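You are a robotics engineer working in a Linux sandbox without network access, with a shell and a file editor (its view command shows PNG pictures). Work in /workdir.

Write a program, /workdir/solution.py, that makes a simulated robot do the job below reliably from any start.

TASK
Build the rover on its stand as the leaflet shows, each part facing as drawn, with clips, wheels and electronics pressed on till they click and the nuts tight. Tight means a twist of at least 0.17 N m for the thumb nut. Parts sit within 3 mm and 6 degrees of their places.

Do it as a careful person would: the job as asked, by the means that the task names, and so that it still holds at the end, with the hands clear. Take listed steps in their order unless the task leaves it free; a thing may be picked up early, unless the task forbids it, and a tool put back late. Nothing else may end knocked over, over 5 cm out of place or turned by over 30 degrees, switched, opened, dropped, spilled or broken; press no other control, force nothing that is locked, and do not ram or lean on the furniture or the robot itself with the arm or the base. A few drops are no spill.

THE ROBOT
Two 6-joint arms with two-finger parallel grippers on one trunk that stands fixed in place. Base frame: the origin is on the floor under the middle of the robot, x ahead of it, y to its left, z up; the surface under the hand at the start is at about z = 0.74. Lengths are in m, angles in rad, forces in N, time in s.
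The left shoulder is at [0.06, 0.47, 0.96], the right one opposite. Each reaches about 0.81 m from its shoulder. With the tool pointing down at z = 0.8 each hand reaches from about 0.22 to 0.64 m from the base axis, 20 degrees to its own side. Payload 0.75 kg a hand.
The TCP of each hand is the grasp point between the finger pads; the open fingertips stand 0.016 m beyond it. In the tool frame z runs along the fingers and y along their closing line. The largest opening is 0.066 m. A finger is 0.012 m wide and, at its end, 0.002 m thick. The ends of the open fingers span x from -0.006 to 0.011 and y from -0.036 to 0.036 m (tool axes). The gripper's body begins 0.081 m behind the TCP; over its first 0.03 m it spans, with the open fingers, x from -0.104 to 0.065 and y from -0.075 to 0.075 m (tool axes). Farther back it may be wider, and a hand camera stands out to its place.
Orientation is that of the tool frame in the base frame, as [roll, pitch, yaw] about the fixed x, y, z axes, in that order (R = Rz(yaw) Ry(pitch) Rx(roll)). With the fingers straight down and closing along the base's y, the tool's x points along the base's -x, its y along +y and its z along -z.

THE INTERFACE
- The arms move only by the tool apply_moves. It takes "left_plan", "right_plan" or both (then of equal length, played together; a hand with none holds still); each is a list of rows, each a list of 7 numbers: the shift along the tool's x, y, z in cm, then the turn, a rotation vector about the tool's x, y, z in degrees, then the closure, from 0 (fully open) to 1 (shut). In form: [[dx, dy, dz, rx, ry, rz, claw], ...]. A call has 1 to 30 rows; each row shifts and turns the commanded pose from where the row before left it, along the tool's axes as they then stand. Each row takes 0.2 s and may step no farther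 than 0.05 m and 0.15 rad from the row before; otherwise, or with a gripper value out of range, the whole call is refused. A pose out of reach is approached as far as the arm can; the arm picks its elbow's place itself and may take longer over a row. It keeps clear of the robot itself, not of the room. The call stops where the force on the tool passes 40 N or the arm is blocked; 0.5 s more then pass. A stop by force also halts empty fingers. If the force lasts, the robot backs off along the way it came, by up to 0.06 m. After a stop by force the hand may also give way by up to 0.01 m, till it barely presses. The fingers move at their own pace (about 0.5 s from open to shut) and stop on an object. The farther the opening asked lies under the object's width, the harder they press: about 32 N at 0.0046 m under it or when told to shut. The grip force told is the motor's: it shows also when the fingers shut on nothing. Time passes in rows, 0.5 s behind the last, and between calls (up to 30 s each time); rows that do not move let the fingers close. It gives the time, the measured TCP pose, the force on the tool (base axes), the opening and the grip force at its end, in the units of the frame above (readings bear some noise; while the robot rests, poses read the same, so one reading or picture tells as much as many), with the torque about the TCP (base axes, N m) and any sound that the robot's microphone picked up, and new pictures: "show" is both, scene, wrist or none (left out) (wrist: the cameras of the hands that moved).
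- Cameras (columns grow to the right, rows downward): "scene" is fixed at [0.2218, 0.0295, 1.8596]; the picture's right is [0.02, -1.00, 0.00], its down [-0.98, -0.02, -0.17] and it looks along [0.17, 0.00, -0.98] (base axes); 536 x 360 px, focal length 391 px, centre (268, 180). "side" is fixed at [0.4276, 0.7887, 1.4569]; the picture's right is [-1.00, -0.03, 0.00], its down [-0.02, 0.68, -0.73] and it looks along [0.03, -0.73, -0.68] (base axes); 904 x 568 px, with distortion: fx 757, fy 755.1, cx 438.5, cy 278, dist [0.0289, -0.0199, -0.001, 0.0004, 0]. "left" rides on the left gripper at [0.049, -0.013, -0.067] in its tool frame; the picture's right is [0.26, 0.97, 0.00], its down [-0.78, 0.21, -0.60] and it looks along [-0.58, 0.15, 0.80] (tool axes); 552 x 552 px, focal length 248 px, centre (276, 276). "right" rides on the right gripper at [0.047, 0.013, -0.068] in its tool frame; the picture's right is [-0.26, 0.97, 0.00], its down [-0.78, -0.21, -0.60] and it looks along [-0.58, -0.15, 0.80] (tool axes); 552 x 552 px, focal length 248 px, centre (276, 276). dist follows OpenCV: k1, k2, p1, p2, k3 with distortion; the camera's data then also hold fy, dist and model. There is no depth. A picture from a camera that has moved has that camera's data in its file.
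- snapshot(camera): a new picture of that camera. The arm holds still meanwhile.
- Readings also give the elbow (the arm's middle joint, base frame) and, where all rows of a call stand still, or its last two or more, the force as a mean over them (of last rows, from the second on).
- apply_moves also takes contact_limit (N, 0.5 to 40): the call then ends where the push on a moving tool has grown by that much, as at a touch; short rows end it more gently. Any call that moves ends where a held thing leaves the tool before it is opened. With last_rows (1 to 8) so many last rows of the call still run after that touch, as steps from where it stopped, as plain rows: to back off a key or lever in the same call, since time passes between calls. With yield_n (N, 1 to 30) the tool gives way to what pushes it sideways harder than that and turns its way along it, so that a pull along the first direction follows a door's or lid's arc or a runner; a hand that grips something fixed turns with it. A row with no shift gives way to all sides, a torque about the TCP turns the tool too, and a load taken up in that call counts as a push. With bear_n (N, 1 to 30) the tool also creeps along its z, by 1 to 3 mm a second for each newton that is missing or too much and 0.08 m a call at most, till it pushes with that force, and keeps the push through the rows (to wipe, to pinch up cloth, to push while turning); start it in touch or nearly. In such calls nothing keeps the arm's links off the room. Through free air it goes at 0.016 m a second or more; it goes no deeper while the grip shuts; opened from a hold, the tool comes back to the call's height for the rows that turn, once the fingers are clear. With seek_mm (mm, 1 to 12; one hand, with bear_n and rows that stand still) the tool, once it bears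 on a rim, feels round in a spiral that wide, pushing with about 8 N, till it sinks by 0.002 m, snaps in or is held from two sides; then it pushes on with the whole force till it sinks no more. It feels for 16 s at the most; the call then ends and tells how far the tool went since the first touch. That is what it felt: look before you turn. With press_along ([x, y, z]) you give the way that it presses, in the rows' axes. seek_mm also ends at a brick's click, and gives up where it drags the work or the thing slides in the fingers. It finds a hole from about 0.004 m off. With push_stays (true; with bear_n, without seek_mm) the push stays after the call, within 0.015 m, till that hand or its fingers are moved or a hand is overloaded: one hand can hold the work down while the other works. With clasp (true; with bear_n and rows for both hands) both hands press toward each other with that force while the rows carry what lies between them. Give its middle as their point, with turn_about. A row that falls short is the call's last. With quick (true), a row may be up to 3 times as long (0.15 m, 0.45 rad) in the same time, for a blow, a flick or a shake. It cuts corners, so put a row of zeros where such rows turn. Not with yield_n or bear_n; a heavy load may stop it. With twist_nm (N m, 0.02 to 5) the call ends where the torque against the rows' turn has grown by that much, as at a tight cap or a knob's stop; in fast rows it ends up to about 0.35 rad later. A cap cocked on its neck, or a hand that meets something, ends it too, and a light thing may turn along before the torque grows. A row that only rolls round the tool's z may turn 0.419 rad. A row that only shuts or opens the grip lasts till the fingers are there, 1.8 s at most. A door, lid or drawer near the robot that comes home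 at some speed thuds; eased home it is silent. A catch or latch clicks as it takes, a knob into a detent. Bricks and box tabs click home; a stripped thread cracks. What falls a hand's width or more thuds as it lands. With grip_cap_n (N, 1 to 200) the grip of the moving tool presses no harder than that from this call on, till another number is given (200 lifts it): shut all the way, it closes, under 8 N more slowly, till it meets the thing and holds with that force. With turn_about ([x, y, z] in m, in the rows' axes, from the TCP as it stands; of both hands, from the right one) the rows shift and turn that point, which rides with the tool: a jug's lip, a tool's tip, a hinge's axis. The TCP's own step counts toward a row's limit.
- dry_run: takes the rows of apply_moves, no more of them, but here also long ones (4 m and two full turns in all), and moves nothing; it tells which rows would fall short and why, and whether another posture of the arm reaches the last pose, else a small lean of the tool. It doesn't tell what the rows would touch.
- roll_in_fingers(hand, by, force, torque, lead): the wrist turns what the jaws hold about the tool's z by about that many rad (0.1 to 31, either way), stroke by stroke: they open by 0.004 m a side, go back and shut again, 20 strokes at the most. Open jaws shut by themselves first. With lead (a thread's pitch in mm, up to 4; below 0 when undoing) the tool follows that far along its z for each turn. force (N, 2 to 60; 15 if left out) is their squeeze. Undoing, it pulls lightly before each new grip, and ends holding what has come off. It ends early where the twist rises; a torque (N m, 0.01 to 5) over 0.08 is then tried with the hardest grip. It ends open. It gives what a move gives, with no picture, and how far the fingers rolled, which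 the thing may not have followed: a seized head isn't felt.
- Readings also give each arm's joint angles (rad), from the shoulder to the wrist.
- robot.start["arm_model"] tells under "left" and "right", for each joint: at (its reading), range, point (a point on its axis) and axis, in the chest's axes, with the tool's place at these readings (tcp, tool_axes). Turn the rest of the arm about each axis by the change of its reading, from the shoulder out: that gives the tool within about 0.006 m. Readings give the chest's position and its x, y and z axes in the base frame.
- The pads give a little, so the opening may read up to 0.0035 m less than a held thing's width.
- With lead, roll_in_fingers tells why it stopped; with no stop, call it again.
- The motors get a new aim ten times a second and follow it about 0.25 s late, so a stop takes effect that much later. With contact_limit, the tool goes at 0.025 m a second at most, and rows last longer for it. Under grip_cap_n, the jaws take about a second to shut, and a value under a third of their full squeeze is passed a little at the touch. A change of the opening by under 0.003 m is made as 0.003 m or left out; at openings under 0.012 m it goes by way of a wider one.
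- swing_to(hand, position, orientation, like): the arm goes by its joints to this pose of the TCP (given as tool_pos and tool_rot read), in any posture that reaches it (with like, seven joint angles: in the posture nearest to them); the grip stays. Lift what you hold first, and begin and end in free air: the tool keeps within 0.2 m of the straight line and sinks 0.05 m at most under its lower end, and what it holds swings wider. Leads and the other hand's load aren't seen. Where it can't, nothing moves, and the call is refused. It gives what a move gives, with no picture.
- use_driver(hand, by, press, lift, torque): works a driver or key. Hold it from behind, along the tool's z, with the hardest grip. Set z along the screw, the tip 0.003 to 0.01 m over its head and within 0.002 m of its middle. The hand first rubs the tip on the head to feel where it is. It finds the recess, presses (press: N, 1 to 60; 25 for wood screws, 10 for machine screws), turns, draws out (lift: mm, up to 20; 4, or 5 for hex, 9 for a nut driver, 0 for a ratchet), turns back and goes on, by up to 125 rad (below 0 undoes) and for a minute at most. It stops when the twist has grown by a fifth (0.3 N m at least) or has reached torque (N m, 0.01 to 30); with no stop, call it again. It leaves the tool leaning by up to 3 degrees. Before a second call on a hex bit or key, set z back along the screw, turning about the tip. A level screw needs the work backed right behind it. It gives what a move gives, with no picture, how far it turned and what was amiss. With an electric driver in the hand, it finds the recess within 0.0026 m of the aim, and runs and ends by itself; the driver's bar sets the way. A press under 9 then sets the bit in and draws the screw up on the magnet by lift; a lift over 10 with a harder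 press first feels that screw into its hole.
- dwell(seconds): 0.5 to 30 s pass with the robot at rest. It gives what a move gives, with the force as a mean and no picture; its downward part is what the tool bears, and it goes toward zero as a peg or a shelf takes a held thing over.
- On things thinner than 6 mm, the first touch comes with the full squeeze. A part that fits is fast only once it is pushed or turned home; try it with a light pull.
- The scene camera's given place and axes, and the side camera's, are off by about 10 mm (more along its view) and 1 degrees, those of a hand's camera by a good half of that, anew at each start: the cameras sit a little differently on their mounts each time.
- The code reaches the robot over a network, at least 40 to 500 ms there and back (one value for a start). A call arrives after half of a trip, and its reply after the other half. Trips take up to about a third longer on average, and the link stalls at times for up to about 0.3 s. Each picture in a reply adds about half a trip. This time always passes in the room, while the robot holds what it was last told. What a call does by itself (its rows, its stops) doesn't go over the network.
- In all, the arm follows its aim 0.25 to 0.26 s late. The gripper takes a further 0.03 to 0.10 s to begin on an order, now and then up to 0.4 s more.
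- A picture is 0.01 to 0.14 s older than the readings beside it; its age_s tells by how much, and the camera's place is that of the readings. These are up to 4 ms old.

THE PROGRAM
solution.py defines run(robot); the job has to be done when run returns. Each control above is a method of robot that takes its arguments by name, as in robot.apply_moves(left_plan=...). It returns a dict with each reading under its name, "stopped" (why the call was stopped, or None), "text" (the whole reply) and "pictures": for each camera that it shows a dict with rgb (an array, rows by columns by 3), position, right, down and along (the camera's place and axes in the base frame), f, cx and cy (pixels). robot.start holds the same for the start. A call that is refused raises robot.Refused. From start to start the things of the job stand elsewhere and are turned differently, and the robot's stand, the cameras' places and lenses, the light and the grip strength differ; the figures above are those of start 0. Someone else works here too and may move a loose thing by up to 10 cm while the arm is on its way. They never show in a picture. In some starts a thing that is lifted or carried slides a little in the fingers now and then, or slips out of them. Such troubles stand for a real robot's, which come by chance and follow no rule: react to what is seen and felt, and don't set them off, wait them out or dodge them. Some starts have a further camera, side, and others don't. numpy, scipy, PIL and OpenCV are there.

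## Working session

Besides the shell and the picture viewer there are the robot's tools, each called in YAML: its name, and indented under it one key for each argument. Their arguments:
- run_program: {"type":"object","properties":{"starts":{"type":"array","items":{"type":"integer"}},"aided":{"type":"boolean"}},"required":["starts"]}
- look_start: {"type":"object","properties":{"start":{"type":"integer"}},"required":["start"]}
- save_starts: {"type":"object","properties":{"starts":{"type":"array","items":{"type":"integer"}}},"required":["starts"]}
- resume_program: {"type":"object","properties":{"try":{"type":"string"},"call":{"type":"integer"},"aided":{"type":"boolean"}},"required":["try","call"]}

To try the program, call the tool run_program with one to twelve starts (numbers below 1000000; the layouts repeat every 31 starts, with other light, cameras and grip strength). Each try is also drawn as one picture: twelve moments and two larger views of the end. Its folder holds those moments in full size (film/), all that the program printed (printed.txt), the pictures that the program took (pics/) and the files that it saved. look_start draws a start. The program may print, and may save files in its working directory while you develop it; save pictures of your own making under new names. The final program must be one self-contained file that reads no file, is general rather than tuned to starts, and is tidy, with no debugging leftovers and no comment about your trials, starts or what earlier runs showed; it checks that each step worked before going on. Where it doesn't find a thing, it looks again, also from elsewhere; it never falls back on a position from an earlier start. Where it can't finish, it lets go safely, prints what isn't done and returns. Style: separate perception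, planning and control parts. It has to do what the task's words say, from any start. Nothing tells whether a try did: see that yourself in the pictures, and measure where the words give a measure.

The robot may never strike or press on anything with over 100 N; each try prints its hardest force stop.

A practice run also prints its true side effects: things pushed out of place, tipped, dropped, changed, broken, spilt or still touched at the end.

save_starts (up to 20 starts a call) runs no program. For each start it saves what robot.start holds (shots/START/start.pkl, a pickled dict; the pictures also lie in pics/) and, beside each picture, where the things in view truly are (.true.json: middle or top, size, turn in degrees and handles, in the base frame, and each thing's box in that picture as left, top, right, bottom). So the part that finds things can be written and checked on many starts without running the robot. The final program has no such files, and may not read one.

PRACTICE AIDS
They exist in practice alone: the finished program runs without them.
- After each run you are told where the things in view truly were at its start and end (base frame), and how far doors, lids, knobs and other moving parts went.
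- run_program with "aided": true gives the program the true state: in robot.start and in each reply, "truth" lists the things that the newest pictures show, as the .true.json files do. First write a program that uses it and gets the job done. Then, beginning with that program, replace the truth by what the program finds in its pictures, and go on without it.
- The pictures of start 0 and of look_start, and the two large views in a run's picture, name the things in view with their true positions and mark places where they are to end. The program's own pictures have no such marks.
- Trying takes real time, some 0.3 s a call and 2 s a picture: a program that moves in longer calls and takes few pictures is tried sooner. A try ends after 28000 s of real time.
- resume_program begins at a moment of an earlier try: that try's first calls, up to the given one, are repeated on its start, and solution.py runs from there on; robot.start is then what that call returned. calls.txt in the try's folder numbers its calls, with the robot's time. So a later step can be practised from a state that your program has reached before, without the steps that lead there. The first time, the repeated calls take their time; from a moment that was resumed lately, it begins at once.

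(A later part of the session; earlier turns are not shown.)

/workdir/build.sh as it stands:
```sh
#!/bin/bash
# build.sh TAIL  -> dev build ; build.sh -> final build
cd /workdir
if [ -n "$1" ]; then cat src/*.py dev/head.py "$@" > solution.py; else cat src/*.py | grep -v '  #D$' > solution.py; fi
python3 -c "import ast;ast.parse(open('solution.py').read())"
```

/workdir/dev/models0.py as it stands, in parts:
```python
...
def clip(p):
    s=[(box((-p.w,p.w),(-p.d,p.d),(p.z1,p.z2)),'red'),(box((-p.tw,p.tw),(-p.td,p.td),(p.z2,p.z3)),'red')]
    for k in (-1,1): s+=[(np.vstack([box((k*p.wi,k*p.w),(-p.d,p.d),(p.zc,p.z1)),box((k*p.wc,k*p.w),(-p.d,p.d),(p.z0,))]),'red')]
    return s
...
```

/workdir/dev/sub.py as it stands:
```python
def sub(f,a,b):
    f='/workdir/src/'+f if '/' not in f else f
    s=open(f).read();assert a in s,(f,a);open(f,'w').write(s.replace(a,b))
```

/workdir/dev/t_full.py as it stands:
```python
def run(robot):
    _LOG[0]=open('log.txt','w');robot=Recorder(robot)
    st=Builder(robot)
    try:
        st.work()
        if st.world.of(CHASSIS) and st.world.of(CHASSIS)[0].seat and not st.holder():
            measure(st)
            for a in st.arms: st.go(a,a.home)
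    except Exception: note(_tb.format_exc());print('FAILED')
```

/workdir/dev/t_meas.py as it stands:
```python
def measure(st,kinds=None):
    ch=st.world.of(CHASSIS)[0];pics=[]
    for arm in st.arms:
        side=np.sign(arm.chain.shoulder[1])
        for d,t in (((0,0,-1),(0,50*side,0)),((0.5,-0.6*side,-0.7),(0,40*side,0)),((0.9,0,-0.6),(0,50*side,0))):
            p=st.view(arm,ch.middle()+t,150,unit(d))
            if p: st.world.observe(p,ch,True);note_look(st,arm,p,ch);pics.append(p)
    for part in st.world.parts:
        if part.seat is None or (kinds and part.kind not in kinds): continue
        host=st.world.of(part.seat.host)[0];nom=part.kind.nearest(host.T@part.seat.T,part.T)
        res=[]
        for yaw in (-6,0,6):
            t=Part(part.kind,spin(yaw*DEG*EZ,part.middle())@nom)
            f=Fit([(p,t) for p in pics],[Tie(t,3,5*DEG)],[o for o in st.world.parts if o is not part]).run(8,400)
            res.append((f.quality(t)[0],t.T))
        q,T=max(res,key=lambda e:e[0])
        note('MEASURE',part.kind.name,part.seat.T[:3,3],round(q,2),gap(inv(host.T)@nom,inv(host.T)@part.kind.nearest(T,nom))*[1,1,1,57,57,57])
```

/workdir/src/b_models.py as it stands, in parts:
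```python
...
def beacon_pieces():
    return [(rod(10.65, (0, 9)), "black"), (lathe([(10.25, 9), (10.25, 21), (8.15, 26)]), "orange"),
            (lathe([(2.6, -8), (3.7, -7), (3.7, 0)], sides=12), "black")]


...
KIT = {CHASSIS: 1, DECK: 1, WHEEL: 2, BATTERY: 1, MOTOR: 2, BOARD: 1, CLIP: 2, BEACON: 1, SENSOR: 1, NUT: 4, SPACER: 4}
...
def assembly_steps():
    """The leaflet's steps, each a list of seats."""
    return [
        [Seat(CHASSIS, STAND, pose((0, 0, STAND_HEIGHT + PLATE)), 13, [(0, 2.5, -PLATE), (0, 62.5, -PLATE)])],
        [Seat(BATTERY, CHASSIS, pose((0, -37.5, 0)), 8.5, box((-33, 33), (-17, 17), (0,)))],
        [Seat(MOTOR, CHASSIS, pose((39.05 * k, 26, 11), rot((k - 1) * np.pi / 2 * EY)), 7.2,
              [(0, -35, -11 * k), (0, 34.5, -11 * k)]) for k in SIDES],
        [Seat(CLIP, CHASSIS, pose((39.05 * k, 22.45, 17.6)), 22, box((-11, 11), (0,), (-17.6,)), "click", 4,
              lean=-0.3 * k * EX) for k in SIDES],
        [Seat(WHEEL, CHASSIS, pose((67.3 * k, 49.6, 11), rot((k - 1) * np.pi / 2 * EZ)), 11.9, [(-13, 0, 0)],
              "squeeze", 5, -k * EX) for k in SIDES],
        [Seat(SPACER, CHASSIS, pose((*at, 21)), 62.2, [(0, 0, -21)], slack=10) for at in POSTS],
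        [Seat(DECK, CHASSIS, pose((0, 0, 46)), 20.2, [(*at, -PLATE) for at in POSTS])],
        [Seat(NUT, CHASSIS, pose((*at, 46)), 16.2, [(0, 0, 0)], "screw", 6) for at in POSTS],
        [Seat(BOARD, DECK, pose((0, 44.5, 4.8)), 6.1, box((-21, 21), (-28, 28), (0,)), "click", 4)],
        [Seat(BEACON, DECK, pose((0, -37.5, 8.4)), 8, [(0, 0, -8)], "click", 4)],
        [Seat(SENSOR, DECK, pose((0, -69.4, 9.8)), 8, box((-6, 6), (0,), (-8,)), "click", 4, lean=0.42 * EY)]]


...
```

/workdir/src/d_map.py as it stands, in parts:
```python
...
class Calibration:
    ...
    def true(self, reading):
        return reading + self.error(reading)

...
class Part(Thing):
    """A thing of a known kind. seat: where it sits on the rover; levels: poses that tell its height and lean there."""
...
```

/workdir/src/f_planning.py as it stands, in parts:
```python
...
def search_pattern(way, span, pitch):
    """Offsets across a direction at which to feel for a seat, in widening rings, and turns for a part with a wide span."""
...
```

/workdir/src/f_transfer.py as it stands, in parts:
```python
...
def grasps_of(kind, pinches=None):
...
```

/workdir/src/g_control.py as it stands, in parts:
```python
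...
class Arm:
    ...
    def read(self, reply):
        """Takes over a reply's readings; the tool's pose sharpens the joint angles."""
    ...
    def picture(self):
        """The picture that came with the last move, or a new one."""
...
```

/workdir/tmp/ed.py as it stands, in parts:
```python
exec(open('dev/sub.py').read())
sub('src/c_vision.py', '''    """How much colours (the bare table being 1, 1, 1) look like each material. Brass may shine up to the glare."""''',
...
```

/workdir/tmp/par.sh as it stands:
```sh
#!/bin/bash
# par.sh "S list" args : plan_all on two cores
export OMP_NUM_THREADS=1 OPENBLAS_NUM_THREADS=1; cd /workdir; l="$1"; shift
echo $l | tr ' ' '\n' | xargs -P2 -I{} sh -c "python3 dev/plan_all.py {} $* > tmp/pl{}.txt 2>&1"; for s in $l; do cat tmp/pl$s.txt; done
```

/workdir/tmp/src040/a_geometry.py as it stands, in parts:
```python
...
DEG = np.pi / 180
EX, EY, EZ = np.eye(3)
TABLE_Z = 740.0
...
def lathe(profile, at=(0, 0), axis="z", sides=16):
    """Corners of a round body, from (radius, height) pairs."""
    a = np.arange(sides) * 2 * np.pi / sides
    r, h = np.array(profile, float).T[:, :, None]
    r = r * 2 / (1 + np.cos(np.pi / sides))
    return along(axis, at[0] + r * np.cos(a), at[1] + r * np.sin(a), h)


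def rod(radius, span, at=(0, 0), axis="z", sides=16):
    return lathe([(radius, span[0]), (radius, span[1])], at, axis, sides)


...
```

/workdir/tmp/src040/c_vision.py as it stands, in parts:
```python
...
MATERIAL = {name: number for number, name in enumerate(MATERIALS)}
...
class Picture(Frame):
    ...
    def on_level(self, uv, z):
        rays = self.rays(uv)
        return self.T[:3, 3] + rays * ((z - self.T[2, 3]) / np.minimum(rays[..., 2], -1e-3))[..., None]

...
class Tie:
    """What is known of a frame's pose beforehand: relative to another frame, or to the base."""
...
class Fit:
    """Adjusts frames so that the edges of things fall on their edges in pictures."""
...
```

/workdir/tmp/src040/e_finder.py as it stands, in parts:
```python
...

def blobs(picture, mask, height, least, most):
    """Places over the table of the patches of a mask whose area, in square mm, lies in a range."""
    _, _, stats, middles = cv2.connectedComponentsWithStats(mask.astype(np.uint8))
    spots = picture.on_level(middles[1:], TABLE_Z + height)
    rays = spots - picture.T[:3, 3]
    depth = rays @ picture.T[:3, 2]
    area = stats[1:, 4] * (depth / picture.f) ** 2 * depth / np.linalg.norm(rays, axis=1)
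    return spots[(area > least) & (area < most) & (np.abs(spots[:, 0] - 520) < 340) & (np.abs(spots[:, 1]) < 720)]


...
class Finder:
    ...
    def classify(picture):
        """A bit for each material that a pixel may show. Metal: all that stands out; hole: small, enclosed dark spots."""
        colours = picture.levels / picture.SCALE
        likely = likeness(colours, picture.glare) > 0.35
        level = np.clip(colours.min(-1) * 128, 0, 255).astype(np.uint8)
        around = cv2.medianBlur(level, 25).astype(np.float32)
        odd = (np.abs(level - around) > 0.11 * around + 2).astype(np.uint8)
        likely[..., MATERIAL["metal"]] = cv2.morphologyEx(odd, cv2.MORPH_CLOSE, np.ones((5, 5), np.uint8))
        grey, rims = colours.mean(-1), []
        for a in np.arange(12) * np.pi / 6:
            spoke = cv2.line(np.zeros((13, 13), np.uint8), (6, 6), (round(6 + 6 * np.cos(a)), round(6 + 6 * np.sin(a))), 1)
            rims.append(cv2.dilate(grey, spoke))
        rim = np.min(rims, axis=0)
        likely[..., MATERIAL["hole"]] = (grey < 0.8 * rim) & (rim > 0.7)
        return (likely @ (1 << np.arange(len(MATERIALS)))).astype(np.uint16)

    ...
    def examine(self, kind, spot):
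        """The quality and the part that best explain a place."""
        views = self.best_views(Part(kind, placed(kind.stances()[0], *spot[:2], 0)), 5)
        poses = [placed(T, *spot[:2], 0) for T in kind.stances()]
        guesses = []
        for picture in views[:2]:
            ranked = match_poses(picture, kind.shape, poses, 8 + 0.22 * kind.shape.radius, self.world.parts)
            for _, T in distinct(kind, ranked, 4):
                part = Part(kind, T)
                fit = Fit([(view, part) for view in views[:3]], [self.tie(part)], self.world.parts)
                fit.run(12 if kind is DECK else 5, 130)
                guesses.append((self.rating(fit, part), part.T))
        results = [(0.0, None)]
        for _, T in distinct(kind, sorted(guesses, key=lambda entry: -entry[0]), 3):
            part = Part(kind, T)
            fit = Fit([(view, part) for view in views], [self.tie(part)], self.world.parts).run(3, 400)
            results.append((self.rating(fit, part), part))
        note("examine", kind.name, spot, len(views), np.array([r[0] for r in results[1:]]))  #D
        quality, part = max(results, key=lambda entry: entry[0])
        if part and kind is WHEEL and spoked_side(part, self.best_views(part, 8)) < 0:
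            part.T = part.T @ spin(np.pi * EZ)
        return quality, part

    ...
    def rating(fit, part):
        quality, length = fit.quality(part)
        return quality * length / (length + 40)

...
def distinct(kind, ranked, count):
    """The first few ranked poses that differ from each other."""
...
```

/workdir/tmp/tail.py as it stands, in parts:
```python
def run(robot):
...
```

```bash
cd /workdir && python3 - <<'E'
exec(open('dev/sub.py').read())
M='src/b_models.py'
sub(M,'[(0, 0, -8)], "click", 4)]','[(0, 0, -8)], "click", 5.5)]')
sub(M,'"click", 4, lean=0.42 * EY)','"click", 4.5, lean=0.42 * EY)')
sub(M,'[(rod(10.65, (0, 9)), "black"), (lathe([(10.25, 9), (10.25, 21), (8.15, 26)]), "orange"),','[(rod(10.75, (0, 9)), "black"), (lathe([(10.35, 9), (10.35, 21), (8.2, 26)]), "orange"),')
import json,glob,numpy as np
P=[(t['centre'],t['name']) for f in glob.glob('shots/*/pics/*.true.json') for t in json.load(open(f))['things'] if 'leaflet' not in t['name']]
X=np.array([p[0] for p in P]);print(len(set(f.split('/')[1] for f in glob.glob('shots/*/pics/*.true.json'))),X.min(0),X.max(0),set(p[1] for p in P))
E
sed -n 14,118p src/c_vision.py; cat dev/refind.py
```

```text
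31 [ 0.221 -0.579  0.746] [0.76  0.595 0.784] {'rover chassis', 'rover wheel', 'rover battery', 'upper deck', 'tall spacer', 'thumb nut', 'rover motor', 'motor clip'}
def ramp(value, low, high):
    return np.clip((value - low) / (high - low), 0, 1)


def likeness(colours, glare):
    """How much colours (the bare table being 1, 1, 1) look like each material.

    Where red reaches the glare, wood and orange turn toward yellow; brass may shine white.
    """
    r, g, b = np.moveaxis(colours, -1, 0)
    x, y, level = r - (g + b) / 2, (g - b) * 0.866, colours.max(-1)
    hue, saturation = np.arctan2(y, x), np.hypot(x, y) / (level + 0.15)
    grey = 1 - ramp(saturation, 0.12, 0.25)
    table = {name: np.exp(-0.5 * (wrap(hue - centre * DEG) / (spread * DEG)) ** 2) * ramp(saturation, low, high)
             for name, (centre, spread, low, high) in HUES.items()}
    yellowed = ramp(r / glare[0], 0.92, 0.97) * ramp(hue, 15 * DEG, 30 * DEG) * (1 - ramp(hue, 65 * DEG, 80 * DEG))
    for name in ("wood", "orange"):
        table[name] = np.maximum(table[name], yellowed * ramp(saturation, *HUES[name][2:]))
    shine = np.maximum(ramp(colours.min(-1), 1.05, 1.3), ramp(np.minimum(r / glare[0], g / glare[1]), 0.9, 0.96))
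    table["brass"] = np.maximum(table["brass"], shine)
    table["black"] = grey * (1 - ramp(level, 0.4, 0.7))
    table["white"] = grey * ramp(level, 0.55, 1.05)
    table["metal"] = grey * ramp(level, 0.1, 0.3)
    table["hole"] = table["other"] = np.ones_like(level)
    return np.stack([table[name] for name in MATERIALS], -1).astype(np.float32)


class Frame:
    """A pose that a fit may adjust."""

    def __init__(self, T):
        self.T = np.array(T, float)


class Picture(Frame):
    """A camera's picture; T is the camera's pose (x right, y down, z along)."""

    SCALE = np.float32(8192)

    def __init__(self, data):
        super().__init__(pose(np.array(data["position"]) * 1000,
                              orthonormal(np.array([data["right"], data["down"], data["along"]]).T)))
        self.f, self.centre = float(data["f"]), np.array([data["cx"], data["cy"]]) - 0.5
        rgb = np.ascontiguousarray(data["rgb"])
        if data.get("dist") is not None:
            lens = np.array([[self.f, 0, self.centre[0]], [0, data.get("fy", self.f), self.centre[1]], [0, 0, 1]])
            plain = lens.copy()
            plain[1, 1] = self.f
            rgb = cv2.undistort(rgb, lens, np.array(data["dist"], float), None, plain)
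        self.rgb = rgb  #D
        self.size, self.hidden, self.riders = np.array(rgb.shape[1::-1]), np.zeros(rgb.shape[:2], np.uint8), []
        smooth = cv2.GaussianBlur(rgb.astype(np.float32), (0, 0), 0.6)
        table = self.table_colour(smooth)
        self.levels = (smooth / table * self.SCALE).astype(np.uint16)
        self.glare = np.maximum(np.percentile(smooth[::3, ::3], 99.8, axis=(0, 1)), 232) / table

    def table_colour(self, smooth):
        v, u = np.mgrid[4:self.size[1]:8, 4:self.size[0]:8]
        uv = np.c_[u.ravel(), v.ravel()]
        colours, spot = smooth[uv[:, 1], uv[:, 0]] + 1, self.on_level(uv, TABLE_Z)
        usable = (np.ptp(colours, axis=1) < 0.3 * colours.max(1)) & (colours.mean(1) > 70)
        central = usable & (np.abs(spot[:, 0] - 480) < 260) & (np.abs(spot[:, 1]) < 600)
        colours = colours[central if central.sum() > 150 else usable]
        if len(colours) < 20:
            return np.full(3, 170, np.float32)
        level = colours.mean(1)
        return (np.median(colours / level[:, None], axis=0) * np.percentile(level, 65)).astype(np.float32)

    def project(self, points):
        local = apply(inv(self.T), points)
        return local[..., :2] / np.maximum(local[..., 2:], 1e-3) * self.f + self.centre

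    def rays(self, uv):
        flat = (np.asarray(uv, float) - self.centre) / self.f
        return unit(np.concatenate([flat, np.ones_like(flat[..., :1])], -1)) @ self.T[:3, :3].T

    def on_level(self, uv, z):
        rays = self.rays(uv)
        return self.T[:3, 3] + rays * ((z - self.T[2, 3]) / np.minimum(rays[..., 2], -1e-3))[..., None]

    def shows(self, uv, margin=2):
        inside = ((uv > margin) & (uv < self.size - 1 - margin)).all(-1)
        u, v = np.moveaxis(np.clip(np.rint(uv), 0, self.size - 1).astype(int), -1, 0)
        return inside & (self.hidden[v, u] == 0)

    def sample(self, uv):
        levels = cv2.remap(self.levels, uv.astype(np.float32), None, cv2.INTER_LINEAR, borderMode=cv2.BORDER_REPLICATE)
        return levels / self.SCALE

    def cover(self, things, margin):
        """The pixels that things cover, widened by a margin."""
        mask = np.zeros_like(self.hidden)
        for thing in things:
            for solid in thing.shape.solids:
                corners = apply(thing.T, solid.corners)
                uv = self.project(corners[(corners - self.T[:3, 3]) @ self.T[:3, 2] > 2])
                if len(uv) > 2:
                    cv2.fillConvexPoly(mask, cv2.convexHull(np.clip(np.rint(uv), -9999, 9999).astype(np.int32)), 1)
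        return cv2.dilate(mask, cv2.getStructuringElement(cv2.MORPH_ELLIPSE, (2 * margin + 1,) * 2))

    def share_seen(self, thing):
        """How much of a thing lies in the picture and outside its hidden parts."""
        points = apply(thing.T, thing.shape.points[::max(1, len(thing.shape.points) // 40)])
        return float((self.shows(self.project(points)) & ((points - self.T[:3, 3]) @ self.T[:3, 2] > 15)).mean())

# refind.py RUN:S ... : the finder again on the recorded survey pictures
exec(open('/workdir/dev/lib.py').read())
import re
def survey_of(spec):
    r,s=spec.split(':');run='/workdir/runs/%03d_start%s'%(int(r),s)
    n=min(int(re.findall(r'state(\d+)',f)[0]) for f in glob.glob(run+'/state*.pkl'))
    st=revive(f'{run}/state{n}.pkl',None);log=open(run+'/log.txt',errors='ignore').read().split('\n')
    first=max(int(l[1:].split()[0]) for l in log if 'stand view' in l);ends=sorted({int(l[1:].split()[0]) for l in log if '] examine' in l and int(l[1:].split()[0])<=n})
    rounds=[[] for e in ends]
    for c,name,k,rep in read_tape(run+'/tape.pkl'):
        if first<c<=ends[-1] and rep.get('pictures'):
            rep=unpack(rep);hand=list(rep['pictures'])[0];arm=st.arms[HANDS.index(hand)];arm.read(rep)
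            p=WristPicture(rep['pictures'][hand],arm.calibration,arm.reading,arm.opening,False);p.call=c
            rounds[int(np.searchsorted(ends,c))].append(p)
        if c>n: break
    return st,rounds
if __name__=='__main__':
  for spec in sys.argv[1:]:
    _LOG[0]=open(f'/workdir/tmp/refind{spec.split(":")[1]}.txt','w');t0=time.time()
    st,rounds=survey_of(spec);W=st.world;old=list(W.parts);W.parts=[p for p in W.parts if p.kind in (STAND,LEAFLET)];W.clutter=W.clutter[:1];W.around_deck=[]
    W.sightings=[s for s in W.sightings if s.part in W.parts];out=[]
    for k,pics in enumerate(rounds):
        st.survey=lambda n:pics;st.take_stock(list(KIT)+HOLDERS,(k,));out.append([f'{k.name}{c}' for k,c in st.missing().items()])
    new=[f'{p.kind.name}{p.middle().round()}' for p in W.parts if not any(o.kind is p.kind and norm(o.middle()-p.middle())<6 for o in old)]
    print(spec,out,'NEW',new,'%.0fs'%(time.time()-t0),flush=True)
```

```bash
cd /workdir && python3 - <<'E'
exec(open('dev/sub.py').read())
F='src/e_finder.py'
sub(F,'''def blobs(picture''','''def on_table(spots):
    return (np.abs(spots[..., 0] - 520) < 318) & (np.abs(spots[..., 1]) < 670)


def blobs(picture''')
sub(F,'''(area < most) & (np.abs(spots[:, 0] - 520) < 340) & (np.abs(spots[:, 1]) < 720)]''','''(area < most) & on_table(spots)]''')
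sub(F,'''        level = np.clip(colours.min(-1) * 128''','''        likely[..., MATERIAL["black"]] &= on_table(picture.on_level(np.indices(picture.size).T, TABLE_Z))
        level = np.clip(colours.min(-1) * 128''')
sub(F,'''        results = [(0.0, None)]
        for _, T in distinct(kind, sorted(guesses, key=lambda entry: -entry[0]), 3):
            part = Part(kind, T)
            fit = Fit([(view, part) for view in views], [self.tie(part)], self.world.parts).run(3, 400)
            results.append((self.rating(fit, part), part))
''','''        results, guesses = [(0.0, None)], distinct(kind, sorted(guesses, key=lambda entry: -entry[0]), 3)
        for (_, T), leaning in [*((guess, False) for guess in guesses), *((guess, True) for guess in guesses)]:
            if not leaning or 0.15 < max(entry[0] for entry in results) < 0.45 and kind in KIT:
                part = Part(kind, T)
                tie = Tie(part, 5, 15 * DEG) if leaning else self.tie(part)
                fit = Fit([(view, part) for view in views], [tie], self.world.parts).run(9 if leaning else 3, 400)
                results.append((self.rating(fit, part) - 0.07 * leaning, part))
''')
E
cat > tmp/rf.sh <<'E'
#!/bin/bash
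export OMP_NUM_THREADS=1 OPENBLAS_NUM_THREADS=1; cd /workdir
echo $* | tr ' ' '\n' | xargs -P2 -I{} python3 dev/refind.py {} 2>&1 | tr -d "'" | cut -c1-260
E
chmod +x tmp/rf.sh; tmp/rf.sh 38:45 38:51 40:61 40:32 40:44 40:59 40:60 40:55
```

```text
38:51 [[deck rest1], [], []] NEW [spacer[236. 447. 761.]] 37s
38:45 [[deck rest1, wheel1], [deck rest1], [deck rest1]] NEW [wheel[230. 281. 777.]] 52s
40:61 [[deck rest1, motor1], [deck rest1]] NEW [peg plate[483. 441. 750.]] 47s
40:32 [[spacer2], []] NEW [] 47s
40:44 [[], [], []] NEW [spacer[224.  67. 761.]] 33s
40:60 [[]] NEW [] 27s
40:59 [[spacer1, thumb nut1], [thumb nut1]] NEW [] 49s
40:55 [[deck rest1]] NEW [] 28s
```

```bash
cd /workdir && python3 - <<'E'
exec(open('/workdir/dev/lib.py').read())
print([np.round(a,1).tolist() for a,t in search_pattern(-EY,0,1.5)][:12]);print([(np.round(a,1).tolist(),round(t,3)) for a,t in search_pattern(-EZ,100,0.9)][:8])
print({k.name:len(grasps_of(k)) for k in KIT})
E
timeout 280 tmp/par.sh "13 2" | cut -c1-250; ./build.sh dev/t_meas.py dev/t_full.py
```

```text
[[0.0, 0.0, 0.0], [0.0, 0.0, 0.0], [0.0, 0.0, 1.5], [1.3, 0.0, 0.8], [0.0, -0.0, -1.5], [-1.3, 0.0, 0.8], [1.3, -0.0, -0.7], [-1.3, -0.0, -0.8], [0.0, 0.0, 3.0], [1.8, 0.0, 2.4], [-1.8, 0.0, 2.4], [0.0, -0.0, -3.0]]
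[([0.0, 0.0, 0.0], 0.0), ([0.0, 0.0, 0.0], 0.0), ([0.0, 0.0, 0.0], 0.016), ([0.0, 0.0, 0.0], -0.016), ([0.0, 0.9, 0.0], 0), ([-0.8, 0.5, -0.0], 0.008), ([-0.8, -0.4, -0.0], -0.008), ([-0.0, -0.9, -0.0], 0)]
{'chassis': 28, 'upper deck': 129, 'wheel': 84, 'battery': 720, 'motor': 378, 'board': 630, 'clip': 318, 'beacon': 72, 'sensor': 452, 'thumb nut': 144, 'spacer': 216}
===== 13 stand [422. -52.] missing []
  trouble there was no way to put the spacer aside
  FAIL chassis [0. 0.] there was no way to put the spacer aside
  trouble no spacer could be brought to its seat
  trouble no spacer could be brought to its seat
  trouble no spacer could be brought to its seat
  FAIL spacer [-38.  -71.5] no spacer could be brought to its seat
  35 transfers 68s: (motor rw19t0), (mb nut rw24t10), (FETCH spacer rw38t10 True), (clip rw27t0), (sq lw55t15 4.3), (sq rw55t5 4.1), (FETCH spacer rw25t0 True), (FETCH spacer rw25t0 True), (FETCH spacer rw25t0 True), (st r26), (st r12), (st r26), (st
===== 2 stand [529. -50.] missing []
  37 transfers 18s: (r deck rw10t20), (clip lw27t20), (mb nut rw24t10), (clip rw27t0), (mb nut lw24t15), (motor rw19t5), (hassis lw58t10), (attery lw38t0), (sq lw55t36 7.0), (sq rw55t20 4.3), (st r12), (st l6), (st r26), (st r18), (sensor rw42t0), (s
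```

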